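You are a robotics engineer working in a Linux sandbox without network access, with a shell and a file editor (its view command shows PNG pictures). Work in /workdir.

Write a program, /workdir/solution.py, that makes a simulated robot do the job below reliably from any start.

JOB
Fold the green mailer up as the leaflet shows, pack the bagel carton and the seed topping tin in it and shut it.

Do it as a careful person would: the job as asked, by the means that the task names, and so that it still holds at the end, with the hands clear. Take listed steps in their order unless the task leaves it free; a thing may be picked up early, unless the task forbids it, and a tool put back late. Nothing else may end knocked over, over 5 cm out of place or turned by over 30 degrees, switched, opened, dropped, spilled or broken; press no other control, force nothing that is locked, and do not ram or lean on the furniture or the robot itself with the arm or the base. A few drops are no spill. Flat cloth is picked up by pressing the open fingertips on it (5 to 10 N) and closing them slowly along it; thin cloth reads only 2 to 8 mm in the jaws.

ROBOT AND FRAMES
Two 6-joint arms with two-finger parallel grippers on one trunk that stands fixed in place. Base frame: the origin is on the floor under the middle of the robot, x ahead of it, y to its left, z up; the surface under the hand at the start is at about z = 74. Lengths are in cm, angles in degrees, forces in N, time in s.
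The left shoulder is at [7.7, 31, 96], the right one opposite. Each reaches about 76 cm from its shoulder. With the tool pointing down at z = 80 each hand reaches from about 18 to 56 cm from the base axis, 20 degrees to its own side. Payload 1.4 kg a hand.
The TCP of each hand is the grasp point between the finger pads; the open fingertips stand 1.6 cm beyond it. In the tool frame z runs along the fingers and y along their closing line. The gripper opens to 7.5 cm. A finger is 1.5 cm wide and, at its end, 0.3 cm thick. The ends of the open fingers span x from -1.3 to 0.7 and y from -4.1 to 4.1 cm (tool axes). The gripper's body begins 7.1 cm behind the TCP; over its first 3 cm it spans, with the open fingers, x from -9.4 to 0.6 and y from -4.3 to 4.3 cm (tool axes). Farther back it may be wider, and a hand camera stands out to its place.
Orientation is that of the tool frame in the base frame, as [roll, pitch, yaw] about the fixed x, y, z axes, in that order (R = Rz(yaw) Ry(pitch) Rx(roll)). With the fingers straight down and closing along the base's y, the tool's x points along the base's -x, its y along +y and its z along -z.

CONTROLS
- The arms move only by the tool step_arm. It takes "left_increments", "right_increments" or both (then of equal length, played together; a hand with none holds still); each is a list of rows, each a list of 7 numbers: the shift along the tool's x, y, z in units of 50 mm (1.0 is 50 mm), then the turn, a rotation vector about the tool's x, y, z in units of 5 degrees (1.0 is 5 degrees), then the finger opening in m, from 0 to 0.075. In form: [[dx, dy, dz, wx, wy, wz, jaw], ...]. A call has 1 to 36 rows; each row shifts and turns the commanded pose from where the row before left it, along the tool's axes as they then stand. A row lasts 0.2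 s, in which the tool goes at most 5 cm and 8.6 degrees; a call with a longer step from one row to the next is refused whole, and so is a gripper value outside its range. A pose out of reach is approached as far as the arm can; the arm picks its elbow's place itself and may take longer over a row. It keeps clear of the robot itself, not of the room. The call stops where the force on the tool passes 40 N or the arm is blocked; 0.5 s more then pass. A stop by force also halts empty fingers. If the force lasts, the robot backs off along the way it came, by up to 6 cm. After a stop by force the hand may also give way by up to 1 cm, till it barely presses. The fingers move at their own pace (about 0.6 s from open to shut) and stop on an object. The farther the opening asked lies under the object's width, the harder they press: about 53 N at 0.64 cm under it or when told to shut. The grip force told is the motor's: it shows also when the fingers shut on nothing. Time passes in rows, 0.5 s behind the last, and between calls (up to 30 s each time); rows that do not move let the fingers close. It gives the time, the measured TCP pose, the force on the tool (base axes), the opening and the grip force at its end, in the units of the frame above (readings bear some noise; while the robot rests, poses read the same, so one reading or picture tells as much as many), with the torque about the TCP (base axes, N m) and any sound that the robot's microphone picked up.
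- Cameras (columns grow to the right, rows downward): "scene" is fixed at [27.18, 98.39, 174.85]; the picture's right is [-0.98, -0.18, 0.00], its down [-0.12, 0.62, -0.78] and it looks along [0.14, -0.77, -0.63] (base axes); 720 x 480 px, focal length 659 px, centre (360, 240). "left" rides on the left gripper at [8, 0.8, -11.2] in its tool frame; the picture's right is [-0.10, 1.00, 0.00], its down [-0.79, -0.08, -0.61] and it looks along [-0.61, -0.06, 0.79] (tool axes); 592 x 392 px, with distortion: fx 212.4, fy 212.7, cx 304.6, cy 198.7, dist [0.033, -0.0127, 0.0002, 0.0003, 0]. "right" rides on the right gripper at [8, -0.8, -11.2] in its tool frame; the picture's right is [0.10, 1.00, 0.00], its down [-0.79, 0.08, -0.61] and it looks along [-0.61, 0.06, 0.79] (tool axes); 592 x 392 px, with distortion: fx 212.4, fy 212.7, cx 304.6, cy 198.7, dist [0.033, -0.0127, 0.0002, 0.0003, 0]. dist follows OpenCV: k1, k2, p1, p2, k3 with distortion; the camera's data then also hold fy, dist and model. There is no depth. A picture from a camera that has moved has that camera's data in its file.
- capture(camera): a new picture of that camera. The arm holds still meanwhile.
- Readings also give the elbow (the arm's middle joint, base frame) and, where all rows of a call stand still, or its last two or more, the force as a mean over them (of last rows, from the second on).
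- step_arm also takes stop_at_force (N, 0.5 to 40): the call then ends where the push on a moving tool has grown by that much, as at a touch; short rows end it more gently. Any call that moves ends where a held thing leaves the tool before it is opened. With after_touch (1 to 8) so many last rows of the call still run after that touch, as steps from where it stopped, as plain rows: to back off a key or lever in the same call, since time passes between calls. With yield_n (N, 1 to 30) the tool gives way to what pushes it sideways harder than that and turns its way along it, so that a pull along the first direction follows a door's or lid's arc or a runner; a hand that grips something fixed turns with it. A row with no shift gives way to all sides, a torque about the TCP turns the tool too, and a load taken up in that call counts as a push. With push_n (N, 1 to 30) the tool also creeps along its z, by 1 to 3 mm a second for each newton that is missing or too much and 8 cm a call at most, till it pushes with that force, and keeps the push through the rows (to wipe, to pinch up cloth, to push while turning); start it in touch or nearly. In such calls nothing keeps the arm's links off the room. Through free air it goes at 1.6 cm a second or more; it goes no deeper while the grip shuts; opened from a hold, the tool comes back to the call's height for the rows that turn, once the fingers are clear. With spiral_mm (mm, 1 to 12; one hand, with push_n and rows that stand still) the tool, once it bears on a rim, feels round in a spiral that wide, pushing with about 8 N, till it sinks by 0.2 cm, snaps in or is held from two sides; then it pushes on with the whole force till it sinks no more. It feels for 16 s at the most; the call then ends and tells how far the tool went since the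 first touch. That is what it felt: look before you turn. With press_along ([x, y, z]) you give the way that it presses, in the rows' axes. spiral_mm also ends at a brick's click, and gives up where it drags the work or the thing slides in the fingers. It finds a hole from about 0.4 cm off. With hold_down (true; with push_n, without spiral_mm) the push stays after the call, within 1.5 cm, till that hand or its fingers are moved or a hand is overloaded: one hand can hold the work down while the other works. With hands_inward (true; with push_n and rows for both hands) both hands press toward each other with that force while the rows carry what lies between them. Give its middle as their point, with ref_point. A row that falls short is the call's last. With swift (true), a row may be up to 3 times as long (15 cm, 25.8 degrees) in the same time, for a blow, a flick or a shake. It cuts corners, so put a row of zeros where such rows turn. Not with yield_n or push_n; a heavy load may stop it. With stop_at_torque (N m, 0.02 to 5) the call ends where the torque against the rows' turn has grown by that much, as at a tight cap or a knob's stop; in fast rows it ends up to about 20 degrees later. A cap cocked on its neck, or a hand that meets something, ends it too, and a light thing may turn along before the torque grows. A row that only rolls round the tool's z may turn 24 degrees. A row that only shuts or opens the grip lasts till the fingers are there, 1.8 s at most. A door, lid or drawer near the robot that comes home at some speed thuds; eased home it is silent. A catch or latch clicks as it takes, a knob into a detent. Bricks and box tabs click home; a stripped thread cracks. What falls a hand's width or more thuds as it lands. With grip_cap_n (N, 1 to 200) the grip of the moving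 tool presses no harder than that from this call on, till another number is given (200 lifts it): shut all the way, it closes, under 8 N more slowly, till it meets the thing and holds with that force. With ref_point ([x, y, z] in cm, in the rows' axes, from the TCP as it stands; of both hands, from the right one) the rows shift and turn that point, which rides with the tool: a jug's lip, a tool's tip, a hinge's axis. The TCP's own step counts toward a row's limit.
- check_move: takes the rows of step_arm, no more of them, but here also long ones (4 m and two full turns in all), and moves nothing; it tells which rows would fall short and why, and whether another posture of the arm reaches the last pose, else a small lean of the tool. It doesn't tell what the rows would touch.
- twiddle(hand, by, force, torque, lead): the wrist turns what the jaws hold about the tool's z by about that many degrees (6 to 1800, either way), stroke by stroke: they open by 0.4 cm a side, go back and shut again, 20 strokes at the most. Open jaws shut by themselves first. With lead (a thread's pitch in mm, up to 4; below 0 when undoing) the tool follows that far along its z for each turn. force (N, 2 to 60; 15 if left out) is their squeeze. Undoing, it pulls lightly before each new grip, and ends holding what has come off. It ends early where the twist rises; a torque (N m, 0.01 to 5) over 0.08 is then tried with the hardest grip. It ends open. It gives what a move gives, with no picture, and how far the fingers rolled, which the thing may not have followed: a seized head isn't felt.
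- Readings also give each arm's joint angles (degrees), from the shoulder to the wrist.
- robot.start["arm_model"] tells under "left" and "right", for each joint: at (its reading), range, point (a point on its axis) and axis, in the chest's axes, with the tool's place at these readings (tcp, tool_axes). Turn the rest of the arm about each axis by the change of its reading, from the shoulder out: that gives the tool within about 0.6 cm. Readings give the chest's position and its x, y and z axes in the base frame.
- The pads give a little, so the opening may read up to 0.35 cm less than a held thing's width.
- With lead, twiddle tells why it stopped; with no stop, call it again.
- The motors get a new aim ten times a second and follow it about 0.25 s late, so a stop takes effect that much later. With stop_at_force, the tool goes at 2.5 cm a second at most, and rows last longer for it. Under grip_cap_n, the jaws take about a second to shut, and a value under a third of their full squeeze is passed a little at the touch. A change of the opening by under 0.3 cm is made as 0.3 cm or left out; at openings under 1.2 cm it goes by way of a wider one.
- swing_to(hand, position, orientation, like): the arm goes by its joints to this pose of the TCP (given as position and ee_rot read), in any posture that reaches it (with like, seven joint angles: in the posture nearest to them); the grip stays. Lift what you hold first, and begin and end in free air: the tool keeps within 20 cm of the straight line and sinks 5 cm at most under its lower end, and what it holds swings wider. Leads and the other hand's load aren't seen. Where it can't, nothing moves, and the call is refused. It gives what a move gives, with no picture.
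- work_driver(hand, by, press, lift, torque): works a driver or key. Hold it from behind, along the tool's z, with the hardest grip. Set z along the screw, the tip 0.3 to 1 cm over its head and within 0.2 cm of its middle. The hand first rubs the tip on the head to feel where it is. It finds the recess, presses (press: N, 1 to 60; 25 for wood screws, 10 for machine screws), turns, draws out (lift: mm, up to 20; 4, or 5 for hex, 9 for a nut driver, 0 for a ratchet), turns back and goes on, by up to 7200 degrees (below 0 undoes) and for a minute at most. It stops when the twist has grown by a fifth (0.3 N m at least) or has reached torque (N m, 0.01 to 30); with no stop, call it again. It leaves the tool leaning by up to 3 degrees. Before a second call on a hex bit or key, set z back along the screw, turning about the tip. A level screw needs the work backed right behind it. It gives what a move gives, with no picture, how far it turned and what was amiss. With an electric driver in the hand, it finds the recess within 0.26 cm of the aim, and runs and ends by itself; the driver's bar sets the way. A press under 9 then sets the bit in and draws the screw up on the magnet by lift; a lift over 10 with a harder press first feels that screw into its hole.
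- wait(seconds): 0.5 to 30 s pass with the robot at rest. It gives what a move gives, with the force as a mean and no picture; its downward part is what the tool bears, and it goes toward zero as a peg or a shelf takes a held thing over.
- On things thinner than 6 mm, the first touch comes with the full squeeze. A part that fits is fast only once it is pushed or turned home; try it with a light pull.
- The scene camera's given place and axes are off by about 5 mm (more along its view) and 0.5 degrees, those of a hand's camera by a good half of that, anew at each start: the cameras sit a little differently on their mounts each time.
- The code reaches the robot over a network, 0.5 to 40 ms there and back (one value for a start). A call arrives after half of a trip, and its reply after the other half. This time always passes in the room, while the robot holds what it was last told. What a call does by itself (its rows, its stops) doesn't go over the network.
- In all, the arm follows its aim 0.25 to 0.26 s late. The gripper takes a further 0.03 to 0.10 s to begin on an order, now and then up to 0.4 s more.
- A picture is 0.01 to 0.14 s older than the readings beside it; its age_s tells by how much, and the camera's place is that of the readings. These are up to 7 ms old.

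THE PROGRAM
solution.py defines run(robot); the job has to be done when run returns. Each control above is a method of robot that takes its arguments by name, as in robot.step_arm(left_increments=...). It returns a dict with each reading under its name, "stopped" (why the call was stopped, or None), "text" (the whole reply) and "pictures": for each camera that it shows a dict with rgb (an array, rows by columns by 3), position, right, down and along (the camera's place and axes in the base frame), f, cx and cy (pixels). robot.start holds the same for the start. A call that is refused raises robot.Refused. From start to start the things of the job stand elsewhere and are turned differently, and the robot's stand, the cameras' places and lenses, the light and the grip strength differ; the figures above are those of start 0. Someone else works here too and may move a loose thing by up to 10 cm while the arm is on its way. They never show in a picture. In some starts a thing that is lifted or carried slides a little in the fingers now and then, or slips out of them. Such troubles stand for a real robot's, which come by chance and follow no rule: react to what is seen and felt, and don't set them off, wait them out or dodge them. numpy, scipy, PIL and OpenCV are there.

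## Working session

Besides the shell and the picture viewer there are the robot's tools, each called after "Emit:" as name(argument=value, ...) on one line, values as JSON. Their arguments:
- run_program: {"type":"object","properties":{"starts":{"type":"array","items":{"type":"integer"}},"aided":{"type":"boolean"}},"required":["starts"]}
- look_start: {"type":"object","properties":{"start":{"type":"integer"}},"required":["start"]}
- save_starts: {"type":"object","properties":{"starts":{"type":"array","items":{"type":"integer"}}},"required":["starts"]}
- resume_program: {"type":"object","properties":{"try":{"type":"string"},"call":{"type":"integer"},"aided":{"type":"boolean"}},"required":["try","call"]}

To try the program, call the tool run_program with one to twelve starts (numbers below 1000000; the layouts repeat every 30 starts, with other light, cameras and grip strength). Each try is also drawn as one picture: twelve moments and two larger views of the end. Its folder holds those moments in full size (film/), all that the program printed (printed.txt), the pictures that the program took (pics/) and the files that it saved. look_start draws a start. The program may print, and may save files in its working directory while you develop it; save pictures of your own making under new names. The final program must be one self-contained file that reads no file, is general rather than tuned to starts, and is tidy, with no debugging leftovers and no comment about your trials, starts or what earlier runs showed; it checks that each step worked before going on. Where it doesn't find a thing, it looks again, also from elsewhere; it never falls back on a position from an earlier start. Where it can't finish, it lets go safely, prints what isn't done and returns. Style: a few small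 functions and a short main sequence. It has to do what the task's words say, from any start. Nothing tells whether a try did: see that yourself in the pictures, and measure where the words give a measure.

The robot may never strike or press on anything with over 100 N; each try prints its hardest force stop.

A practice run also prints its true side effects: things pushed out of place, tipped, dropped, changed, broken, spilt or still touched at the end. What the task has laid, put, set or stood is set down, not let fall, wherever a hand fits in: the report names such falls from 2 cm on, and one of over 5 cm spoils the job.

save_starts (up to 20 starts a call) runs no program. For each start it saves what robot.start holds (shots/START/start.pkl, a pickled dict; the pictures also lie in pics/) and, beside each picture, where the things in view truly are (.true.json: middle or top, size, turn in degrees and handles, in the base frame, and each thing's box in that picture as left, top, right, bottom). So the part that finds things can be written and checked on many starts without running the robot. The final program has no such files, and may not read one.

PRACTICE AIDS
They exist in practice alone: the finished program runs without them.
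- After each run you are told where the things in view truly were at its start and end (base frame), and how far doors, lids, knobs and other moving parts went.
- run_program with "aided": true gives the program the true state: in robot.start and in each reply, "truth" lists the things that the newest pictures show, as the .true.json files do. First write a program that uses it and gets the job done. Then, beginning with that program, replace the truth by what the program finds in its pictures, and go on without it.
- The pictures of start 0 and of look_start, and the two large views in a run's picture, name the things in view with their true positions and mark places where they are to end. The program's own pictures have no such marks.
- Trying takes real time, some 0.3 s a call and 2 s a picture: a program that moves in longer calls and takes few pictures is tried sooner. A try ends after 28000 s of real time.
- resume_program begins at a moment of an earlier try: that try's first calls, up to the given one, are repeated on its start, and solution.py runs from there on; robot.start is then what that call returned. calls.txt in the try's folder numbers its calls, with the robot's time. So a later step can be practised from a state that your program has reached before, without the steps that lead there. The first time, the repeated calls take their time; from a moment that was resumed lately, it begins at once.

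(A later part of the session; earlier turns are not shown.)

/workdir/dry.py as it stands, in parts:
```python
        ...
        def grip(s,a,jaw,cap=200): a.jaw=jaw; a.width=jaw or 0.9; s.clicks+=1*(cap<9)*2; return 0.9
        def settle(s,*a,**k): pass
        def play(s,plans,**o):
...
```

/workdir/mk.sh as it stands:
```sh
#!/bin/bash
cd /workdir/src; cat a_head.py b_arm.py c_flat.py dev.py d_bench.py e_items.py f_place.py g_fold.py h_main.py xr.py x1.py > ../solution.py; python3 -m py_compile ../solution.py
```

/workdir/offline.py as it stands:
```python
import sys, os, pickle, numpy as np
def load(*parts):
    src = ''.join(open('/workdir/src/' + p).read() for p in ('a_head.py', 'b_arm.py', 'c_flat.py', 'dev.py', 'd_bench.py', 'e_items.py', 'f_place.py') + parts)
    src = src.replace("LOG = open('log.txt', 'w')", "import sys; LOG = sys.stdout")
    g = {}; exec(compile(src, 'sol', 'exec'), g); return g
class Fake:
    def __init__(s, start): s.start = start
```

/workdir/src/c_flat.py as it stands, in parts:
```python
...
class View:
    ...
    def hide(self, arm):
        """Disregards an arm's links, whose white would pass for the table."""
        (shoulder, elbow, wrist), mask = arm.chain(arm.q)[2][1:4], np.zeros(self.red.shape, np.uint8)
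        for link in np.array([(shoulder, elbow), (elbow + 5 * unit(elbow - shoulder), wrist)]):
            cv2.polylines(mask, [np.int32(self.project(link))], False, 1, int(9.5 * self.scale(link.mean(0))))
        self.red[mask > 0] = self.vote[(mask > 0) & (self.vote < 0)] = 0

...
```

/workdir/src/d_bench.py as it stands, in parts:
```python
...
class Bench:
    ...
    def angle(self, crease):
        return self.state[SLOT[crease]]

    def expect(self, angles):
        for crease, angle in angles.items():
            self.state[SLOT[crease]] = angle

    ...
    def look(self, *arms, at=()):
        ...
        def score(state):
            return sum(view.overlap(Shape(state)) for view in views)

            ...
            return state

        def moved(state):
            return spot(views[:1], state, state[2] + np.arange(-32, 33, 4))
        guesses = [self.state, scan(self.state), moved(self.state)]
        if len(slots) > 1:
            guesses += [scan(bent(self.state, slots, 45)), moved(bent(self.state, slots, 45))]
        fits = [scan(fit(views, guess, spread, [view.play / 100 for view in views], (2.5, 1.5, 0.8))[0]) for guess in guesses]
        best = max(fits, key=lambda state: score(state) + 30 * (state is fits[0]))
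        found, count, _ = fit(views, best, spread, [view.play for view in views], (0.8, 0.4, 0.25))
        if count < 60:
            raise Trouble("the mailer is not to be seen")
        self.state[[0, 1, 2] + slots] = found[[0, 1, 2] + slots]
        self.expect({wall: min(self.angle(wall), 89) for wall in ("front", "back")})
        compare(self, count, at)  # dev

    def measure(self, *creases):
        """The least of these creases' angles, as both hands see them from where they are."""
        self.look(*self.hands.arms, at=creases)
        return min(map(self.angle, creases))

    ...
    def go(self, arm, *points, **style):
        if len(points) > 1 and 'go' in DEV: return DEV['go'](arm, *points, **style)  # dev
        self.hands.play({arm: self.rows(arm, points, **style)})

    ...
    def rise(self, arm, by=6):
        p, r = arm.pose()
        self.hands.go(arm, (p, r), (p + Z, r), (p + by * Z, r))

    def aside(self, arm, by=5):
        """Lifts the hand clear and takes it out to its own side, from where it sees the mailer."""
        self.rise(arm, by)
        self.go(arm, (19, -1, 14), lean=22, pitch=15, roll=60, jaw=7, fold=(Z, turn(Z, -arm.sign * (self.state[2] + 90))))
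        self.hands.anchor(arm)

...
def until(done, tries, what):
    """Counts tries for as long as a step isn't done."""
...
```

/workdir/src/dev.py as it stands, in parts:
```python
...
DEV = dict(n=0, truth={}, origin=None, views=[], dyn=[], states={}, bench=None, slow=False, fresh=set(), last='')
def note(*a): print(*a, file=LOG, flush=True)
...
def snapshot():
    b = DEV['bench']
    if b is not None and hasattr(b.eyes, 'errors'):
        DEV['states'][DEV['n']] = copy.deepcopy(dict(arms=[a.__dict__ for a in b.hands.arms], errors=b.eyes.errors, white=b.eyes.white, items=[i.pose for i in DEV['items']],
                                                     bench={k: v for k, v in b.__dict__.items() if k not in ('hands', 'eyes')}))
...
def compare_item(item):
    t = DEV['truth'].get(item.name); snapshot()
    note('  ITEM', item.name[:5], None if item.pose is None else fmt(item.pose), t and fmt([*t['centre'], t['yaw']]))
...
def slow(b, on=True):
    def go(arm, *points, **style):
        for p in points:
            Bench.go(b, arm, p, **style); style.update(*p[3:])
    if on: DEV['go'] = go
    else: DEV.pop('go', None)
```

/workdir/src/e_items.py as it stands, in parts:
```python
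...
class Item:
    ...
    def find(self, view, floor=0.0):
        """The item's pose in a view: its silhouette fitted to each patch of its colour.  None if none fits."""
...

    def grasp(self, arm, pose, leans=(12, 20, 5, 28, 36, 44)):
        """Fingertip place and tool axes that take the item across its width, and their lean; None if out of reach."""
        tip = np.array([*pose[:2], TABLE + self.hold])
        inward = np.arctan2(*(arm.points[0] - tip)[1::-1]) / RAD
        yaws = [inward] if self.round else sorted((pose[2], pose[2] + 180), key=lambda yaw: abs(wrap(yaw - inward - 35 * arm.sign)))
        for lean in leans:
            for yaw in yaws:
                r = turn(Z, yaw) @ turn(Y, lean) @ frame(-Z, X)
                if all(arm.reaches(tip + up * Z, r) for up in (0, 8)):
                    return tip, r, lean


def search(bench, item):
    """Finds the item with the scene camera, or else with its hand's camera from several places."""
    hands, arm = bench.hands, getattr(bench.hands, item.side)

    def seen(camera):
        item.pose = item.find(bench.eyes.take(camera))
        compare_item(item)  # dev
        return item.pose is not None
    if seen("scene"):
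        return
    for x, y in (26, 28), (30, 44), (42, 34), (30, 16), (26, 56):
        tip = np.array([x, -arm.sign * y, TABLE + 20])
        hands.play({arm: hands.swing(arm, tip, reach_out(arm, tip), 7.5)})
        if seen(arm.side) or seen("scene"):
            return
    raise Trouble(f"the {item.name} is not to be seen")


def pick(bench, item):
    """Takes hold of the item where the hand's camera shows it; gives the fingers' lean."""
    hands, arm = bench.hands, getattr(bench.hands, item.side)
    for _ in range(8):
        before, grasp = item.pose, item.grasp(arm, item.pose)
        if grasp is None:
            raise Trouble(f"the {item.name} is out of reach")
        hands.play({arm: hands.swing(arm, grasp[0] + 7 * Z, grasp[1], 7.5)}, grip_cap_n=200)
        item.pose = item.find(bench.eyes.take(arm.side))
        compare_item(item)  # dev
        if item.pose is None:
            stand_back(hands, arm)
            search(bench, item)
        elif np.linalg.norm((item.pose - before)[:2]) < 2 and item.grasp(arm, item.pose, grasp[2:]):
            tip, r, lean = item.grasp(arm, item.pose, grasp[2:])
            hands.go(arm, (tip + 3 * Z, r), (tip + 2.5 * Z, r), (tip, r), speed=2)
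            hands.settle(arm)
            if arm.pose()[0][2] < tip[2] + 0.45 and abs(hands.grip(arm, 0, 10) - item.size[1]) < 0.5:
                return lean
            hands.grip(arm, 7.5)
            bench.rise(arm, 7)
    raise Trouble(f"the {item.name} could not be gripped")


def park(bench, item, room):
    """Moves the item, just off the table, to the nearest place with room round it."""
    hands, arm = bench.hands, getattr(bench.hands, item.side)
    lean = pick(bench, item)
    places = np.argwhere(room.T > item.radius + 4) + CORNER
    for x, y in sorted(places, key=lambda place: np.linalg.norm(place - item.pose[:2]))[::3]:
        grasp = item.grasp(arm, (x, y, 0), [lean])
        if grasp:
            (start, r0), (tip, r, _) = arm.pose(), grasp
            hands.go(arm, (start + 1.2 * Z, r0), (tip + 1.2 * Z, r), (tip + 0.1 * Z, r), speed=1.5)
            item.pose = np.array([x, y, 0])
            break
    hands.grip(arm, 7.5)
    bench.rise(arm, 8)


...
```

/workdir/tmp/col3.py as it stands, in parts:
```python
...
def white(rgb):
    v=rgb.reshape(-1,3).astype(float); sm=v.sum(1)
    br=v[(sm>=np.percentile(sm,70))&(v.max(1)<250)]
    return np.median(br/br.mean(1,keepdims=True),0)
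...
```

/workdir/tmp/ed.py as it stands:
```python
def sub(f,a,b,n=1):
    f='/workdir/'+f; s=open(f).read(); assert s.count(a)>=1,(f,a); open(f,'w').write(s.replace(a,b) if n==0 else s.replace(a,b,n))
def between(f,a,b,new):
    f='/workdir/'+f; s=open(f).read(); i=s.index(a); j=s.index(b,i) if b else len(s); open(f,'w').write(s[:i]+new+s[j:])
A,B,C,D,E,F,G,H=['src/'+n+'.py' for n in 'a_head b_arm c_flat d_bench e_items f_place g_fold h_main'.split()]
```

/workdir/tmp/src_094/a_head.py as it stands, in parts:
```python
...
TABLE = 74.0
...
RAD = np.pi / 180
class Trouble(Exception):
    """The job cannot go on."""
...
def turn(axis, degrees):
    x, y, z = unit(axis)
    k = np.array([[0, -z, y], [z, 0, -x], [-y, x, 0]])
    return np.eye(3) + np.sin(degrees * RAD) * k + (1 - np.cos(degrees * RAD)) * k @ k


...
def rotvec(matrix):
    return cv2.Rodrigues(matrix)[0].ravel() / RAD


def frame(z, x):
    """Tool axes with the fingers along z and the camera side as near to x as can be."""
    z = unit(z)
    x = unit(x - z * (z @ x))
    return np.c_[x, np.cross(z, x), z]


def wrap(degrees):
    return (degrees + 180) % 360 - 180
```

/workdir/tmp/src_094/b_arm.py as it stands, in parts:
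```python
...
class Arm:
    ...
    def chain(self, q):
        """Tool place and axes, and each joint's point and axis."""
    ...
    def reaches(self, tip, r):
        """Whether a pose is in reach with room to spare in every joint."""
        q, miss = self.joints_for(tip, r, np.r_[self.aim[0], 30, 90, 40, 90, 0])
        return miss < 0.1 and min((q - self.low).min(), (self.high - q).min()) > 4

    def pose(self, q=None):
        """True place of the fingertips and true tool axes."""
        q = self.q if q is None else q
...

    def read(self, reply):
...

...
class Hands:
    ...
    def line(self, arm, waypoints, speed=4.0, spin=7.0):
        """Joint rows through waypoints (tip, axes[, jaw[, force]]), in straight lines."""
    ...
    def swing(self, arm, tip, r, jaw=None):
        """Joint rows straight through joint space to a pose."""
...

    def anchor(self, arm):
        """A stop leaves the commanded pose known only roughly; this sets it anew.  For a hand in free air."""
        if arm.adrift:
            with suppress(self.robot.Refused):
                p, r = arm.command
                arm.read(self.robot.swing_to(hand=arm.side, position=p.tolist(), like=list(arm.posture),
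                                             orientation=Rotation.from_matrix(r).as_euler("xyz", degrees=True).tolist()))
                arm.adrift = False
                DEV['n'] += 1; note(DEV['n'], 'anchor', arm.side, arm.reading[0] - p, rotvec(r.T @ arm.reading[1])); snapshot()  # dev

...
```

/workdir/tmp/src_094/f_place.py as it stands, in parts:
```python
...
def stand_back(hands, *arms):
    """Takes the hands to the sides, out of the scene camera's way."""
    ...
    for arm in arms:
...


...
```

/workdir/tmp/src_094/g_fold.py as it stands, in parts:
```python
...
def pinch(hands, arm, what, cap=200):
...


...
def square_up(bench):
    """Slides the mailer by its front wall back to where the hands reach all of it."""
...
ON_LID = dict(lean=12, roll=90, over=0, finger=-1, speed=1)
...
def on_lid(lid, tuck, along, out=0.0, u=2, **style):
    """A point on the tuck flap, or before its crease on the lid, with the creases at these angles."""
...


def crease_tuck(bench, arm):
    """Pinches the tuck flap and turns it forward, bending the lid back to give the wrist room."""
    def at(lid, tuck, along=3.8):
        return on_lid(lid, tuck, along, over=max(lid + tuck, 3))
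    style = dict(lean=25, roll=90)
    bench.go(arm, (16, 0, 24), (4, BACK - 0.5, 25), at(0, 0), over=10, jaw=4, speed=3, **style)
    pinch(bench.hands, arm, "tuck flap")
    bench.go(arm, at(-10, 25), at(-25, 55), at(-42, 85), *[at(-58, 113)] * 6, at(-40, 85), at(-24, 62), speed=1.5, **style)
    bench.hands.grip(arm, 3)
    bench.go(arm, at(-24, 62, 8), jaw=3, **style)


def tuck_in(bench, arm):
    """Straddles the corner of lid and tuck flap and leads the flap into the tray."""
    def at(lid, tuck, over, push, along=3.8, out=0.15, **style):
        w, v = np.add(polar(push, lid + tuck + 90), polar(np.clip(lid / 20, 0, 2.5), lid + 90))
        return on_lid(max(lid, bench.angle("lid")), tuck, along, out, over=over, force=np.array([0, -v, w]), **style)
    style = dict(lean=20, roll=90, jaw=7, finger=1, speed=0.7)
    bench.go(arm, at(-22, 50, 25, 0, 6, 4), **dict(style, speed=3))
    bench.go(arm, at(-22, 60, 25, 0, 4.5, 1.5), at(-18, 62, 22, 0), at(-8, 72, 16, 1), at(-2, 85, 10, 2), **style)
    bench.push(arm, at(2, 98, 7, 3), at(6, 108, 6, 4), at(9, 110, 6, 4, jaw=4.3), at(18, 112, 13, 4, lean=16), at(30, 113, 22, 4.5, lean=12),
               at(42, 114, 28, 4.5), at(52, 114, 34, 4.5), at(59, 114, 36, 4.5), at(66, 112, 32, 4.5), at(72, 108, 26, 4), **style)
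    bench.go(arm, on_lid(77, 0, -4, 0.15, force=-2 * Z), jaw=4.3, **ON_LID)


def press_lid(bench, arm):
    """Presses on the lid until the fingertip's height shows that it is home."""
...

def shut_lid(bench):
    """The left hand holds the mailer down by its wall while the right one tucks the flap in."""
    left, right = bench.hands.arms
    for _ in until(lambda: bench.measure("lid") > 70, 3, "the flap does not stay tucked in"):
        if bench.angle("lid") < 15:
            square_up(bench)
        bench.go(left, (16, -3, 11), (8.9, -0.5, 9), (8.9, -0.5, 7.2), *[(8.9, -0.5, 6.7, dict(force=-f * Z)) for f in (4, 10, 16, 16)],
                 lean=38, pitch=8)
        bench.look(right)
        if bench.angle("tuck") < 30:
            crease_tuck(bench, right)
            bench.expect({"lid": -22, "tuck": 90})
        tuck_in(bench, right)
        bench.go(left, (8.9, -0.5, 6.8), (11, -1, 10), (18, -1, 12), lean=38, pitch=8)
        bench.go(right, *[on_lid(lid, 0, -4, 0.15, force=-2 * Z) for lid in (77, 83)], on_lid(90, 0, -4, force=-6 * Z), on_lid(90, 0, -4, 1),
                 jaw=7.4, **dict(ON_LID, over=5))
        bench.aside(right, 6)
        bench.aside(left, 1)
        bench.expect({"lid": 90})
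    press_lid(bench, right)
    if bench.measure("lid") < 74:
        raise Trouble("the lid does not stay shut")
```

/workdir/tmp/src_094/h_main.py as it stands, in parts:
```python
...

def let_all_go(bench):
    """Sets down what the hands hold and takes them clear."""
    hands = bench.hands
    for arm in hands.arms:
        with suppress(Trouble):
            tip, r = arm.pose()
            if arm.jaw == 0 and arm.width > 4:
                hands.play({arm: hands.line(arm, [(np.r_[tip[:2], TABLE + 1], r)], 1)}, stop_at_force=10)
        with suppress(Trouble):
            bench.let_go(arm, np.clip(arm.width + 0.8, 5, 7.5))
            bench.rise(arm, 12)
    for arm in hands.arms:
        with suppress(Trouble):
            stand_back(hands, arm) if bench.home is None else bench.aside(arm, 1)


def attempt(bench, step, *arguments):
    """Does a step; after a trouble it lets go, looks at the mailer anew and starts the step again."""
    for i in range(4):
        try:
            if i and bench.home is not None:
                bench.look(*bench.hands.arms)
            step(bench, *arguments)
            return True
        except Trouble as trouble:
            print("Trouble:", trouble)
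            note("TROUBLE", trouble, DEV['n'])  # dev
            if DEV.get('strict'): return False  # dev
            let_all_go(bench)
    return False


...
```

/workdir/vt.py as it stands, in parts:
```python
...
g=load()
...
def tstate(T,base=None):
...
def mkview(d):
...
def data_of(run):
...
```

View /workdir/tmp/a.png

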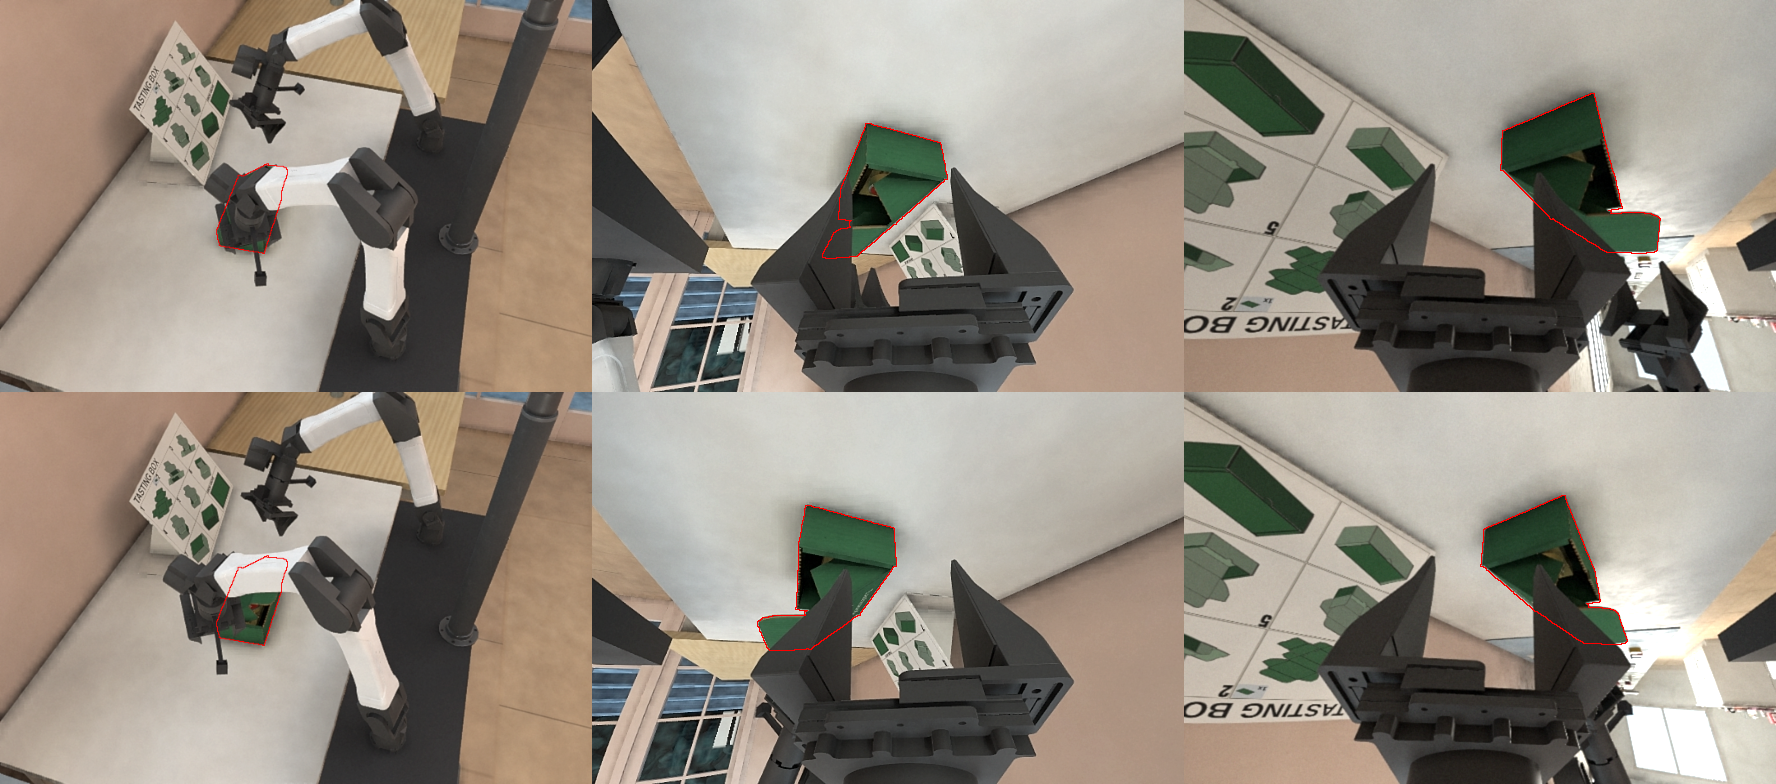

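```bash
cd /workdir && cat > tmp/lk.py <<'E'
import sys; sys.path.insert(0,'/workdir')
from vt import *
from multiprocessing import Pool
cv2.setNumThreads(1)
S=g['SLOT']
class FakeEyes:
    def __init__(s,views,data,white,light): s.views=list(views); s.data=data; s.white=white; s.light=light
    def take(s,name):
        d=s.views.pop(0); d['white']=s.white[d['name']]; v=mkview(d)
        if s.light: v.vote=np.float32(v.green>0.055)-((v.green<0.03)&(v.red>s.light*np.percentile(v.red,85)))
        if v.name=='scene':
            for a in s.data['states'][d['n']]['arms']:
                arm=g['Arm'].__new__(g['Arm']); arm.__dict__.update(a); v.hide(arm)
        return v
class A: side=''
def redo(data,look,white,light,at=None):
    n,k,state,at0=look; V=[v for v in data['views'] if n-k<v['n']<=n]
    b=g['Bench'](None,FakeEyes(V,data,white,light)); b.state=state.copy(); g['compare']=lambda *a:0
    try: b.look(*[A]*(k-1),at=at or at0)
    except g['Trouble']: return None,tstate(V[-1]['truth'],state)
    return b.state,tstate(V[-1]['truth'],state)
def whites(run): return {n:g['white_in']({'rgb':cv2.imread(f'/workdir/runs/{run}/pics/000_{n}.png')[:,:,::-1]}) for n in ('scene','left','right')}
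def job(run):
    data=data_of(run); W=whites(run); out=[]
    for light in (0,0.45):
        o=[]
        for look in data['looks'] or []:
            if 'lid' in look[3]:
                t0=time.time(); s,t=redo(data,look,W,light,('lid','tuck')); 
                o.append('none' if s is None else '%.0f/%.0f %.0f/%.0f%s'%(s[S['lid']],t[S['lid']],s[S['tuck']],t[S['tuck']],' !!%s'%(s-t)[:3] if np.linalg.norm((s-t)[:2])>.5 or abs((s-t)[2])>2 else ''))
        out.append(' | '.join(o))
    return run+' '+'\n            '.join(out)
if __name__=='__main__':
    runs=sorted(os.path.basename(d) for d in glob.glob('/workdir/runs/09[45]*') if 'STAGE shut' in open(d+'/log.txt').read())
    with Pool(2) as p:
        for l in p.imap(job,runs): print(l)
E
time python3 tmp/lk.py; python3 - <<'E'
import cv2,glob,numpy as np
for r in sorted(glob.glob('/workdir/runs/09[45]*')):
    o=[]
    for n in ('left','right'):
        im=cv2.imread(sorted(glob.glob(r+f'/pics/4*_{n}.png'))[0])[:,:,2].astype(float)
        f=np.r_[im[240:290,205:235].ravel(),im[240:290,385:410].ravel()]
        o.append('%d f%d/%d'%(np.percentile(im,85),np.median(f),np.percentile(f,90)))
    print(r[-11:],o)
E
```

```text
094_start21 0/-0 1/0 | 92/89 85/90 | 87/91 89/88
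            0/-0 1/0 | 92/89 85/90 | 87/91 89/88
094_start22 0/-0 -1/-0 | 92/91 85/88 | 85/92 91/88
            0/-0 -1/-0 | 92/91 85/88 | 85/92 91/88
094_start23 1/-0 -1/0 | 83/91 92/89 | 87/91 89/88
            1/-0 -1/0 | 83/91 92/89 | 87/91 89/88
094_start24 0/0 1/-0 | 87/91 89/88 | 87/91 89/88
            0/0 1/-0 | 87/91 89/88 | 87/91 89/88
094_start25 1/0 1/0 | 90/91 87/89 | 86/91 90/88
            1/0 1/0 | 90/91 87/89 | 86/91 90/88
094_start26 0/-1 -1/-0 | 90/90 87/89 | 93/91 84/88
            0/-1 -1/-0 | 90/90 87/89 | 93/91 84/88
095_start12 0/-0 0/-0 | 49/44 16/38 | 55/48 17/35 !![0.86 0.35 6.83] | 70/48 -35/35 | 47/49 46/35 | 87/48 87/35 | 47/48 42/35 | 47/48 34/35
            0/-0 0/-0 | 49/44 16/38 | 55/48 17/35 !![0.86 0.35 6.83] | 70/48 -35/35 | 47/49 46/35 | 87/48 87/35 | 47/48 42/35 | 47/48 34/35
095_start18 0/-0 -2/-0 | 86/91 90/88 | 92/91 85/88
            0/-0 -2/-0 | 86/91 90/88 | 92/91 85/88
095_start27 1/0 0/-0 | 87/89 89/91 | 91/91 86/88
            1/0 0/-0 | 87/89 89/91 | 91/91 86/88
095_start29 1/0 0/-0 | 87/91 89/88 | 87/91 89/88
            1/0 0/-0 | 87/91 89/88 | 87/91 89/88
095_start9 1/0 -2/-0 | 92/91 85/88 | 91/92 86/88
            1/0 -2/-0 | 92/91 85/88 | 91/92 86/88
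094_start21 ['157 f42/57', '158 f35/43']
094_start22 ['132 f29/38', '164 f37/55']
094_start23 ['142 f33/42', '139 f32/40']
094_start24 ['148 f36/46', '167 f36/52']
094_start25 ['157 f39/49', '175 f44/56']
094_start26 ['167 f52/141', '169 f35/64']
095_start12 ['181 f42/59', '144 f38/59']
095_start18 ['142 f39/79', '176 f38/51']
095_start27 ['149 f44/55', '159 f35/71']
095_start28 ['131 f31/38', '169 f40/65']
095_start29 ['144 f42/62', '160 f33/38']
/095_start9 ['132 f34/57', '177 f36/77']
real	0m57.749s
user	1m51.313s
sys	0m0.196s
```

```bash
cd /workdir/tmp && cat > p1.py <<'E'
from ed import *
sub(D,"score(state) + 30 * (state is fits[0]))","score(state) + 30 * np.all(np.abs(state - fits[0])[:3] < [1, 1, 4]))")
sub('tmp/lk.py','for light in (0,0.45):','for light in (0,):')
E
python3 p1.py; time python3 lk.py
```

```text
094_start21 0/-0 1/0 | 92/89 85/90 | 90/91 87/88
094_start22 0/-0 -1/-0 | 92/91 85/88 | 120/92 113/88
094_start23 1/-0 -1/0 | 83/91 92/89 | 87/91 89/88
094_start24 0/0 1/-0 | 87/91 89/88 | 87/91 89/88
094_start25 1/0 1/0 | 90/91 87/89 | 87/91 89/88
094_start26 0/-1 -1/-0 | 92/90 85/89 | 93/91 84/88
095_start12 0/-0 0/-0 | 49/44 16/38 | 55/48 17/35 !![0.86 0.35 6.83] | 47/48 36/35 | 47/49 46/35 | 47/48 35/35 | 47/48 42/35 | 47/48 34/35
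095_start18 0/-0 -2/-0 | 86/91 90/88 | 92/91 85/88
095_start27 1/0 0/-0 | 121/89 114/91 | 91/91 86/88
095_start29 1/0 0/-0 | 87/91 89/88 | 87/91 89/88
095_start9 1/0 -2/-0 | 96/91 90/88 | 91/92 86/88
real	0m28.037s
user	0m53.891s
sys	0m0.115s
```

```bash
cd /workdir && cat > tmp/lk2.py <<'E'
from lk import *
def job(run):
    data=data_of(run); W=whites(run); o=[]; E=[]
    for look in data['looks'] or []:
        s,t=redo(data,look,W,0)
        old=data['states'][look[0]]['bench']['state']
        if s is None: o.append('%d none'%look[0]); continue
        def bad(s): return np.linalg.norm((s-t)[:2])>.5 or abs(g['wrap']((s-t)[2]))>2 or any(abs(s-t)[S[k]]>9 for k in look[3])
        E.append([np.linalg.norm((x-t)[:2]) for x in (s,old)])
        if bad(s) or bad(old): o.append('%d %s %s'%(look[0],(s-t)[:3].round(1),' '.join('%s=%.0f(%.0f)/%.0f'%(g['short'](k),s[S[k]],old[S[k]],t[S[k]]) for k in look[3]))+(' NEW' if not bad(old) else ''))
    return run+' %d %s '%(len(E),np.median(E,0))+' | '.join(o)
if __name__=='__main__':
    runs=sorted(os.path.basename(d) for d in glob.glob('/workdir/runs/'+sys.argv[1]+'*'))
    with Pool(2) as p:
        for l in p.imap(job,runs): print(l,flush=True)
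E
cd tmp; time python3 lk2.py '09[45]'
```

```text
094_start21 35 [0.06 0.07] 
094_start22 35 [0.19 0.2 ] 193 [-0.2 -0.   0. ] rfe=103(90)/93 NEW
094_start23 35 [0.09 0.09] 
094_start24 35 [0.14 0.15] 
094_start25 35 [0.12 0.11] 
094_start26 35 [0.14 0.14] 
095_start12 46 [0.11 0.11] 407 [0.  0.1 0.5]  | 456 [ 3.2  1.6 30. ] lid=74(74)/44 | 463 [1.  0.4 8.7] lid=59(59)/48 | 479 [-0.1  0.1  0.2] lid=86(86)/48 | 502 [-0.1  0.1  0.2] lid=87(87)/48 | 525 [-0.1  0.2  0.5] lid=86(86)/48
095_start18 36 [0.13 0.13] 
095_start27 35 [0.21 0.21] 183 [-0.2  0.  -0.2] rfe=105(90)/91 NEW
095_start28 29 [0.19 0.19] 
095_start29 35 [0.11 0.11] 188 [-0.1  0.   0.1] rfe=101(90)/91 NEW
095_start9 36 [0.08 0.08] 
real	1m40.411s
user	3m17.955s
sys	0m0.659s
```

```bash
cd /workdir && cat > src/x1.py <<'E'
FROM, UNTIL, SLOW, STRICT = ('095_start12', 422, 'shut'), 'shut', (), True
def custom(b, items):
    DEV['bench'] = b
    L, R = b.hands.arms
    slow(b)
    for u, lean in ((8.9, 38), (8.6, 38), (8.3, 38), (8.6, 28)):
        b.look(L, R)
        note('TRY', u, lean)
        b.go(L, (16, -3, 11), (u, -0.5, 9), (u, -0.5, 7.2), *[(u, -0.5, 6.7, dict(force=-f * Z)) for f in (0, 4, 10, 16, 16)], lean=lean, pitch=8)
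        b.aside(L, 8)
    for d in ([0, 0, -0.2], [0, 0, 4.0], [-8, 0, 0]):
        r = b.hands.robot.check_move(left_increments=[[*d, 0, 0, 0, 0.07], [0, 0, 0.1, 0, 0, 0, 0.07]])
        note({k: v for k, v in r.items() if k != 'pictures'})
    raise SystemExit
E
./mk.sh
```

```text
(no output)
```

Emit:
resume_program(try="095_start12", call=422, aided=true)

```text
start 12: the program ran to its end; ended at 593 s after 55 calls; force stops 0; side effects: none; picture: runs/096_start12/film.png
truly, at the start (base frame, cm): green mailer middle [35.0, -1.2, 74.1], turned -125.0 degrees; bagel carton middle [26.9, 26.4, 75.1], turned -73.0 degrees; green mailer inside top [35.4, -1.4, 74.3], turned -125.0 degrees; seed topping tin middle [33.9, -42.1, 74.8], turned 30.0 degrees; green mailer left front ear middle [34.6, 13.2, 74.1], turned to -0.0 degrees (shut 90.0, open 0.0); green mailer right back ear middle [35.5, -15.6, 74.1], turned to 0.0 degrees (shut 90.0, open 0.0); green mailer right lid wing middle [43.2, -19.9, 74.1], turned to 0.0 degrees (shut 90.0, open 0.0); green mailer front wall middle [27.9, 3.9, 74.1], turned to 0.0 degrees (shut 90.0, open 0.0); green mailer left outer wall middle [42.2, 9.0, 74.1], turned to -0.0 degrees (shut 90.0, open 0.0); green mailer left wall top middle [44.2, 11.9, 74.1], turned to 0.0 degrees (shut 90.0, open 0.0); green mailer right wall top middle [25.8, -14.2, 74.1], turned to 0.0 degrees (shut 90.0, open 0.0); green mailer right outer wall middle [27.8, -11.4, 74.1], turned to -0.0 degrees (shut 90.0, open 0.0); green mailer right inner wall middle [23.8, -17.0, 74.1], turned to 0.0 degrees (shut 90.0, open 0.0); green mailer left inner wall middle [46.2, 14.7, 74.1], turned to 0.0 degrees (shut 90.0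, open 0.0); green mailer lid middle [49.3, -11.3, 74.1], turned to -0.0 degrees (shut 90.0, open 0.0); green mailer back wall middle [42.2, -6.3, 74.1], turned to -0.0 degrees (shut 90.0, open 0.0)
truly, at the end (base frame, cm): green mailer middle [39.9, -1.3, 74.1], turned -88.0 degrees; bagel carton middle [40.3, -1.3, 75.4], turned -89.0 degrees; green mailer inside top [40.3, -1.3, 74.3], turned -88.0 degrees; seed topping tin middle [40.5, -1.4, 77.3], turned 147.0 degrees; green mailer right lid wing middle [43.6, -8.8, 86.0], turned to 103.3 degrees (shut 90.0, open 0.0); green mailer left lid wing middle [43.0, 6.5, 86.0], turned to 102.5 degrees (shut 90.0, open 0.0); green mailer right wall top middle [40.2, -10.3, 80.5], turned to 78.5 degrees (shut 90.0, open 0.0); green mailer left wall top middle [39.5, 7.7, 80.5], turned to 84.8 degrees (shut 90.0, open 0.0); green mailer right outer wall middle [40.2, -10.6, 77.3], turned to 89.7 degrees (shut 90.0, open 0.0); green mailer right front ear middle [37.0, -10.4, 77.2], turned to 89.5 degrees (shut 90.0, open 0.0); green mailer right inner wall middle [40.2, -9.9, 77.5], turned to 100.8 degrees (shut 90.0, open 0.0); green mailer left outer wall middle [39.5, 8.1, 77.3], turned to 89.6 degrees (shut 90.0, open 0.0); green mailer left inner wall middle [39.6, 7.4, 77.4], turned to 94.5 degrees (shut 90.0, open 0.0); green mailer left back ear middle [42.7, 7.9, 77.2], turned to 89.5 degrees (shut 90.0, open 0.0); green mailer lid middle [45.6, -1.1, 85.9], turned to -0.3 degrees (shut 90.0, open 0.0); green mailer tuck flap middle [45.6, -1.1, 94.2], turned to -0.1 degrees (shut 90.0, open 0.0)
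truly, parts that move: green mailer left front ear turns from 90 (shut) to 0 (open) degrees: -0 at the start, -35.4 to 172 on the way, 89.5 at the end; green mailer right back ear turns from 90 (shut) to 0 (open) degrees: 0 at the start, 0 to 172 on the way, 89.5 at the end; green mailer right lid wing turns from 90 (shut) to 0 (open) degrees: 0 at the start, 0 to 172 on the way, 103.3 at the end; green mailer front wall turns from 90 (shut) to 0 (open) degrees: 0 at the start, 0 to 149.1 on the way, 89.5 at the end; green mailer left outer wall turns from 90 (shut) to 0 (open) degrees: -0 at the start, -0 to 90.4 on the way, 89.6 at the end; green mailer left wall top turns from 90 (shut) to 0 (open) degrees: 0 at the start, 0 to 92 on the way, 84.8 at the end; green mailer right wall top turns from 90 (shut) to 0 (open) degrees: 0 at the start, 0 to 88 on the way, 78.5 at the end; green mailer right outer wall turns from 90 (shut) to 0 (open) degrees: -0 at the start, -0 to 90.4 on the way, 89.7 at the end
```

```bash
cd /workdir && cut -c1-700 $(ls -d runs/* | tail -1)/log.txt | sed -e 's/  */ /g'
```

```text
424 left fw=89
 SEE (39.8 -1.4 -87.5) err (-0.11 0.03 0.52) 441 
TRY 8.9 38
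426 L(-16.0 -2.9 11.0) e(-0.0 0.1 -0.0) F(0 1 2) j0.0/40 
427 L(-8.9 -0.5 9.1) e(0.0 0.1 0.1) F(-3 -6 2) j0.0/40 bw=90 
428 L(-8.9 -0.4 7.2) e(-0.0 0.1 -0.0) F(-1 0 4) j0.0/40 riw=101 
429 L(-8.8 -0.5 6.8) e(0.1 0.1 0.1) F(-1 2 2) j0.0/40 
430 L(-9.0 -0.5 6.7) e(-0.1 0.1 -0.0) F(3 3 6) j0.0/40 
431 L(-9.1 -0.4 6.5) e(-0.2 0.1 -0.1) F(-1 -4 10) j0.0/40 
432 L(-9.1 -0.5 6.4) e(-0.2 -0.0 -0.3) F(1 5 13) j0.0/40 
433 L(-9.1 -0.5 6.4) e(-0.2 -0.0 -0.3) F(2 4 13) j0.0/40 
434 L(-9.0 -0.9 14.6) e(0.1 -0.4 0.2) F(0 0 -4) j0.0/40 
435 L(-19.1 -0.3 13.9) e(-0.1 -0.1 -0.1) F(4 7 0) j7.0/0 
437 left rfe=90
438 right fw=89
 SEE (39.8 -1.4 -87.3) err (-0.10 0.02 0.69) 446 
TRY 8.6 38
439 L(-16.0 -3.2 10.9) e(0.0 -0.2 -0.1) F(-0 -0 3) j0.0/40 
440 L(-8.6 -0.6 8.8) e(-0.0 -0.1 -0.2) F(-4 -7 2) j0.0/40 bw=90 
441 L(-8.4 -0.7 7.0) e(0.2 -0.2 -0.2) F(-0 -3 3) j0.0/40 riw=101 
442 L(-8.4 -0.7 6.7) e(0.2 -0.2 0.0) F(0 -4 2) j0.0/40 
443 L(-8.5 -0.7 6.7) e(0.1 -0.2 -0.0) F(0 -4 5) j0.0/40 
444 L(-8.6 -0.7 6.5) e(0.0 -0.2 -0.2) F(1 -1 10) j0.0/40 
445 L(-8.7 -0.8 6.3) e(-0.1 -0.3 -0.4) F(2 1 15) j0.0/40 M(39.9 -1.3 -88) liw=96 lwt=84 
446 L(-8.7 -0.7 6.4) e(-0.1 -0.2 -0.3) F(2 1 15) j0.0/39 liw=95 lwt=85 
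447 L(-8.6 -1.1 14.3) e(0.1 -0.4 -0.1) F(1 1 -3) j0.0/40 
448 L(-19.1 -0.1 14.0) e(-0.1 -0.0 0.0) F(2 4 1) j7.0/0 
 SEE (39.8 -1.2 -87.5) err (-0.12 0.05 0.50) 454 lt=80/85 li=100/95 
TRY 8.3 38
452 L(-16.1 -3.2 10.9) e(-0.1 -0.2 -0.1) F(1 4 1) j0.0/38 
453 L(-8.4 -0.5 9.0) e(-0.1 0.0 0.0) F(-3 -5 1) j0.0/39 bw=90 
454 L(-8.5 -0.6 7.2) e(-0.2 -0.1 0.0) F(-1 0 2) j0.0/38 riw=101 
455 L(-8.4 -0.5 6.7) e(-0.1 0.0 0.0) F(-1 -5 4) j0.0/39 
456 L(-8.5 -0.4 6.6) e(-0.2 0.1 -0.1) F(-1 -2 5) j0.0/39 fw=90 
457 L(-8.6 -0.4 6.5) e(-0.3 0.1 -0.2) F(-1 -2 10) j0.0/39 liw=94 llw=102 
458 L(-8.7 -0.5 6.3) e(-0.4 -0.0 -0.4) F(1 -1 11) j0.0/38 
459 L(-8.7 -0.5 6.3) e(-0.4 -0.0 -0.4) F(1 -2 11) j0.0/38 
460 L(-8.4 -0.9 14.4) e(0.2 -0.4 0.1) F(0 1 -2) j0.0/39 
461 L(-19.1 -0.3 13.9) e(-0.1 -0.2 -0.1) F(1 1 0) j7.0/0 
464 right lbe=90
 SEE (39.8 -1.2 -87.6) err (-0.12 0.08 0.41) 440 lt=80/85 li=100/94 
TRY 8.6 28
465 L(-16.0 -3.2 10.9) e(-0.0 -0.2 -0.1) F(0 4 2) j0.0/40 fw=90 
466 L(-8.7 -0.8 8.9) e(-0.1 -0.3 -0.1) F(-3 -6 1) j0.0/40 bw=90 
467 L(-8.6 -0.7 7.1) e(-0.0 -0.2 -0.1) F(-1 -3 2) j0.0/39 rfe=90 
468 L(-8.7 -0.8 6.8) e(-0.1 -0.3 0.1) F(-2 -3 1) j0.0/40 
469 L(-8.7 -0.8 6.7) e(-0.1 -0.3 -0.0) F(0 -4 6) j0.0/40 
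470 L(-8.8 -0.8 6.6) e(-0.2 -0.3 -0.1) F(-1 -7 11) j0.0/40 
471 L(-8.8 -0.8 6.5) e(-0.2 -0.3 -0.2) F(1 1 16) j0.0/40 
472 L(-8.7 -0.8 6.5) e(-0.1 -0.3 -0.2) F(-2 -3 12) j0.0/40 
473 L(-9.0 -1.1 14.5) e(-0.2 -0.2 0.0) F(0 1 -4) j0.0/40 riw=101 
474 L(-19.0 -0.3 13.8) e(0.0 -0.1 -0.2) F(3 5 1) j7.0/0 
{'stopped': None, 'text': 'every row is in reach', 'every row is in reach': '', 'truth': [{'name': 'green mailer', 'centre': [39.9, -1.3, 74.1], 'size': [18.6, 11.3, 0.3], 'yaw': -88.0, 'tilt': 0, 'foot_top_z': [74.0, 74.3]}, {'name': 'bagel carton', 'centre': [40.3, -1.3, 75.4], 'size': [11.8, 5.6, 2.2], 'yaw': -89.0, 'tilt': 0, 'foot_top_z': [74.3, 76.5]}, {'name': 'green mailer inside', 'top': [40.3, -1.3, 74.3], 'size': [14.2, 8.6], 'yaw': -88.0}, {'name': 'seed topping tin', 'centre': [40.5, -1.4, 77.3], 'size': [5.4, 5.4, 1.7], 'yaw': 147.0, 'tilt': 0, 'foot_top_z': [76.5, 78.2]}, {'name': 'green mailer right lid wing', 'centre': [43.6, -8.8, 86.0], 'handles': [[41.4, -8.4, 87.2]], 'mo
{'stopped': None, 'text': 'every row is in reach', 'every row is in reach': '', 'truth': [{'name': 'green mailer', 'centre': [39.9, -1.3, 74.1], 'size': [18.6, 11.3, 0.3], 'yaw': -88.0, 'tilt': 0, 'foot_top_z': [74.0, 74.3]}, {'name': 'bagel carton', 'centre': [40.3, -1.3, 75.4], 'size': [11.8, 5.6, 2.2], 'yaw': -89.0, 'tilt': 0, 'foot_top_z': [74.3, 76.5]}, {'name': 'green mailer inside', 'top': [40.3, -1.3, 74.3], 'size': [14.2, 8.6], 'yaw': -88.0}, {'name': 'seed topping tin', 'centre': [40.5, -1.4, 77.3], 'size': [5.4, 5.4, 1.7], 'yaw': 147.0, 'tilt': 0, 'foot_top_z': [76.5, 78.2]}, {'name': 'green mailer right lid wing', 'centre': [43.6, -8.8, 86.0], 'handles': [[41.4, -8.4, 87.2]], 'mo
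{'stopped': None, 'text': "left hand would fall short: row 1, 2 (row 1: the arm can't take that pose from this posture; short by 17.8 cm and 0.0 degrees; no clear posture reaches the last pose from here)", 'left hand would fall short': "row 1, 2 (row 1: the arm can't take that pose from this posture; short by 17.8 cm and 0.0 degrees; no clear posture reaches the last pose from here)", 'truth': [{'name': 'green mailer', 'centre': [39.9, -1.3, 74.1], 'size': [18.6, 11.3, 0.3], 'yaw': -88.0, 'tilt': 0, 'foot_top_z': [74.0, 74.3]}, {'name': 'bagel carton', 'centre': [40.3, -1.3, 75.4], 'size': [11.8, 5.6, 2.2], 'yaw': -89.0, 'tilt': 0, 'foot_top_z': [74.3, 76.5]}, {'name': 'green mailer inside',
```

```bash
cd /workdir/tmp && grep -c "def hold_down" ../src/g_fold.py; cat > p1.py <<'E'
from ed import *
sub(B,'''    def anchor(self, arm):''','''    def keeps_clear(self, arm, tip, r):
        """Whether the arm can swing to a pose without meeting the robot itself."""
        poses = [arm.command] + [arm.chain(q)[:2] for q, _, _ in self.swing(arm, tip, r)[::-4][::-1]]
        rows = [[*map(float, r0.T @ (p1 - p0) / 5), *map(float, rotvec(r0.T @ r1) / 5), float(arm.jaw) / 100]
                for (p0, r0), (p1, r1) in zip(poses, poses[1:])]
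        text = self.robot.check_move(**{arm.side + "_increments": rows})["text"]
        DEV['n'] += 1; snapshot(); text == 'every row is in reach' or note(DEV['n'], 'CHECK', tip, r[:, 2], text[:200])  # dev
        return "would meet" not in text

    def anchor(self, arm):''')
between(E,'    def grasp(','def search(','''    def grasp(self, hands, pose, leans=(12, 20, 5, 28, -2, 36, 44)):
        """Fingertip place and tool axes that take the item across its width, and their lean; None if out of reach."""
        arm, tip = getattr(hands, self.side), np.array([*pose[:2], TABLE + self.hold])
        inward = np.arctan2(*(arm.points[0] - tip)[1::-1]) / RAD
        yaws = inward + np.array([0, 45, -45]) * arm.sign if self.round else sorted(
            (pose[2], pose[2] + 180), key=lambda yaw: abs(wrap(yaw - inward - 35 * arm.sign)))
        for lean in leans:
            for yaw in yaws:
                r = turn(Z, yaw) @ turn(Y, lean) @ frame(-Z, X)
                if all(arm.reaches(tip + up * Z, r) for up in (0, 8)) and hands.keeps_clear(arm, tip - 0.7 * (X + Z), r):
                    return tip, r, lean


''')
between(E,'def pick(','def park(','''def pick(bench, item):
    """Takes hold of the item where the hand's camera shows it; gives the fingers' lean."""
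    hands, arm = bench.hands, getattr(bench.hands, item.side)
    for _ in range(8):
        before, grasp = item.pose, item.grasp(hands, item.pose)
        if grasp is None:
            raise Trouble(f"the {item.name} is out of reach")
        hands.play({arm: hands.swing(arm, grasp[0] + 7 * Z, grasp[1], 7.5)}, grip_cap_n=200)
        item.pose = item.find(bench.eyes.take(arm.side))
        compare_item(item)  # dev
        if item.pose is None:
            stand_back(hands, arm)
            search(bench, item)
            continue
        grasp = np.linalg.norm((item.pose - before)[:2]) < 2 and item.grasp(hands, item.pose, grasp[2:])
        if grasp and np.linalg.norm(rotvec(grasp[1] @ arm.pose()[1].T)) < 25:
            tip, r, lean = grasp
            hands.go(arm, (tip + 3 * Z, r), (tip + 2.5 * Z, r), (tip, r), speed=2)
            hands.settle(arm)
            if arm.pose()[0][2] < tip[2] + 0.45 and abs(hands.grip(arm, 0, 10) - item.size[1]) < 0.5:
                return lean
            hands.grip(arm, 7.5)
            bench.rise(arm, 7)
    raise Trouble(f"the {item.name} could not be gripped")


''')
sub(E,'item.grasp(arm, (x, y, 0), [lean])','item.grasp(hands, (x, y, 0), [lean])')
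between(H,'def let_all_go(','def attempt(','''def withdraw(hands, arm):
    """Sets down an item that the hand holds, lets go and rises; each part is tried whatever stopped the others."""
    tip, r = arm.pose()
    with suppress(Trouble):
        if arm.jaw == 0 and arm.width > 4:
            hands.play({arm: hands.line(arm, [(np.r_[tip[:2], TABLE + 1], r)], 1)}, stop_at_force=10)
    with suppress(Trouble):
        hands.go(arm, arm.pose())
    with suppress(Trouble):
        if arm.width > 0.1:
            hands.grip(arm, np.clip(arm.width + 0.8, 5, 7.5))
    with suppress(Trouble):
        tip, r = arm.pose()
        hands.go(arm, (tip + 3 * Z, r), (tip + 12 * Z, r))


def let_all_go(bench):
    for arm in bench.hands.arms:
        withdraw(bench.hands, arm)
    for arm in bench.hands.arms:
        with suppress(Trouble):
            stand_back(bench.hands, arm) if bench.home is None else bench.aside(arm, 1)


''')
between(G,'def crease_tuck(','def tuck_in(','''def hold_down(bench, arm):
    """Presses the shut fingers on the top of the arm's side wall."""
    style = dict(lean=38, pitch=8)
    bench.go(arm, (16, -3, 11), (8.7, -0.5, 9), (8.7, -0.5, 7.3), **style)
    bench.hands.settle(arm)
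    bench.go(arm, *[(8.7, -0.5, 6.7, dict(force=-force * Z)) for force in (0, 4, 10, 16, 16)], **style)
    check_hold(arm)


def check_hold(arm):
    if arm.pose()[0][2] < TABLE + 5.6:
        raise Trouble("the fingers have slipped off the wall")


def crease_tuck(bench, arm):
    """Pinches the tuck flap and turns it forward, bending the lid back to give the wrist room."""
    def at(lid, tuck, along=3.8):
        return on_lid(lid, tuck, along, over=max(lid + tuck, 3))
    style, start = dict(lean=25, roll=90), (bench.angle("lid"), bench.angle("tuck"))
    bench.go(arm, (16, 0, 24), (4, *at(*start, 7.6)[1:]), at(*start), over=10, jaw=4, speed=3, **style)
    pinch(bench.hands, arm, "tuck flap")
    bench.go(arm, at(-10, max(start[1], 25)), at(-25, 55), at(-42, 85), *[at(-58, 113)] * 6, at(-40, 85), at(-24, 62), speed=1.5, **style)
    bench.hands.grip(arm, 3)
    bench.go(arm, at(-24, 62, 8), jaw=3, **style)
    bench.expect({"lid": -22, "tuck": 62})


''')
between(G,'def shut_lid(',None,'''def shut_lid(bench):
    """The left hand holds the mailer down by its wall while the right one tucks the flap in."""
    def shut():
        bench.measure("lid", "tuck")
        return bench.angle("lid") > 72
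    left, right = bench.hands.arms
    for _ in until(shut, 3, "the flap does not stay tucked in"):
        if bench.angle("lid") < 15:
            square_up(bench)
        hold_down(bench, left)
        bench.look(right)
        if bench.angle("lid") < 15 and bench.angle("tuck") < 48:
            crease_tuck(bench, right)
            check_hold(left)
        tuck_in(bench, right)
        check_hold(left)
        bench.go(left, (8.7, -0.5, 6.8), (11, -1, 10), (18, -1, 12), lean=38, pitch=8)
        bench.go(right, *[on_lid(lid, 0, -4, 0.15, force=-2 * Z) for lid in (77, 83)], on_lid(90, 0, -4, force=-6 * Z), on_lid(90, 0, -4, 1),
                 jaw=7.4, **dict(ON_LID, over=5))
        bench.aside(right, 6)
        bench.aside(left, 1)
        bench.expect({"lid": 90, "tuck": 90})
    press_lid(bench, right)
    if not shut():
        raise Trouble("the lid does not stay shut")
''')
E
python3 p1.py && cd .. && echo "FROM, UNTIL, SLOW, STRICT = ('095_start12', 453, 'shut'), 'shut', (), False" > src/x1.py && ./mk.sh
```

```text
0
```

Emit:
resume_program(try="095_start12", call=453, aided=true)

```text
start 12: the program ran to its end; ended at 939 s after 327 calls; force stops 0; side effects: none; picture: runs/097_start12/film.png
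truly, at the start (base frame, cm): green mailer middle [35.0, -1.2, 74.1], turned -125.0 degrees; bagel carton middle [26.9, 26.4, 75.1], turned -73.0 degrees; green mailer inside top [35.4, -1.4, 74.3], turned -125.0 degrees; seed topping tin middle [33.9, -42.1, 74.8], turned 30.0 degrees; green mailer left front ear middle [34.6, 13.2, 74.1], turned to -0.0 degrees (shut 90.0, open 0.0); green mailer right back ear middle [35.5, -15.6, 74.1], turned to 0.0 degrees (shut 90.0, open 0.0); green mailer right lid wing middle [43.2, -19.9, 74.1], turned to 0.0 degrees (shut 90.0, open 0.0); green mailer front wall middle [27.9, 3.9, 74.1], turned to 0.0 degrees (shut 90.0, open 0.0); green mailer left outer wall middle [42.2, 9.0, 74.1], turned to -0.0 degrees (shut 90.0, open 0.0); green mailer left wall top middle [44.2, 11.9, 74.1], turned to 0.0 degrees (shut 90.0, open 0.0); green mailer right wall top middle [25.8, -14.2, 74.1], turned to 0.0 degrees (shut 90.0, open 0.0); green mailer right outer wall middle [27.8, -11.4, 74.1], turned to -0.0 degrees (shut 90.0, open 0.0); green mailer right inner wall middle [23.8, -17.0, 74.1], turned to 0.0 degrees (shut 90.0, open 0.0); green mailer left inner wall middle [46.2, 14.7, 74.1], turned to 0.0 degrees (shut 90.0, open 0.0); green mailer lid middle [49.3, -11.3, 74.1], turned to -0.0 degrees (shut 90.0, open 0.0); green mailer back wall middle [42.2, -6.3, 74.1], turned to -0.0 degrees (shut 90.0, open 0.0)
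truly, at the end (base frame, cm): green mailer middle [50.9, 7.2, 74.1], turned -103.0 degrees; bagel carton middle [49.5, 7.0, 75.4], turned -105.0 degrees; green mailer inside top [51.3, 7.1, 74.3], turned -103.0 degrees; seed topping tin middle [49.9, 7.0, 77.3], turned 131.0 degrees; green mailer right lid wing middle [49.2, -0.3, 82.9], turned to 102.8 degrees (shut 90.0, open 0.0); green mailer right wall top middle [48.8, -1.6, 80.5], turned to 78.1 degrees (shut 90.0, open 0.0); green mailer left lid wing middle [52.8, 14.7, 82.9], turned to 102.0 degrees (shut 90.0, open 0.0); green mailer left wall top middle [52.9, 16.0, 80.4], turned to 93.3 degrees (shut 90.0, open 0.0); green mailer right outer wall middle [48.7, -1.9, 77.3], turned to 89.7 degrees (shut 90.0, open 0.0); green mailer right inner wall middle [48.9, -1.2, 77.5], turned to 101.1 degrees (shut 90.0, open 0.0); green mailer left front ear middle [49.9, 16.7, 77.2], turned to 89.5 degrees (shut 90.0, open 0.0); green mailer left outer wall middle [53.0, 16.3, 77.3], turned to 89.6 degrees (shut 90.0, open 0.0); green mailer left inner wall middle [52.8, 15.6, 77.3], turned to 86.0 degrees (shut 90.0, open 0.0); green mailer tuck flap middle [48.5, 7.7, 91.1], turned to -34.8 degrees (shut 90.0, open 0.0); green mailer lid middle [52.6, 6.8, 84.4], turned to 43.6 degrees (shut 90.0, open 0.0); green mailer front wall middle [45.3, 8.5, 77.3], turned to 89.7 degrees (shut 90.0, open 0.0)
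truly, parts that move: green mailer left front ear turns from 90 (shut) to 0 (open) degrees: -0 at the start, -0 to 89.6 on the way, 89.5 at the end; green mailer right back ear turns from 90 (shut) to 0 (open) degrees: 0 at the start, 0 to 0 on the way, 0 at the end; green mailer right lid wing turns from 90 (shut) to 0 (open) degrees: 0 at the start, 0 to 103.3 on the way, 102.8 at the end; green mailer front wall turns from 90 (shut) to 0 (open) degrees: 0 at the start, 0 to 90.2 on the way, 89.7 at the end; green mailer left outer wall turns from 90 (shut) to 0 (open) degrees: -0 at the start, -0 to 90.4 on the way, 89.6 at the end; green mailer left wall top turns from 90 (shut) to 0 (open) degrees: 0 at the start, 0 to 94.4 on the way, 93.3 at the end; green mailer right wall top turns from 90 (shut) to 0 (open) degrees: 0 at the start, 0 to 78.5 on the way, 78.1 at the end; green mailer right outer wall turns from 90 (shut) to 0 (open) degrees: -0 at the start, -0 to 90.1 on the way, 89.7 at the end
Trouble: an arm was stopped
Trouble: the lid does not stay shut
Trouble: an arm was stopped
Trouble: the flap does not stay tucked in
Not done: shutting the lid
```

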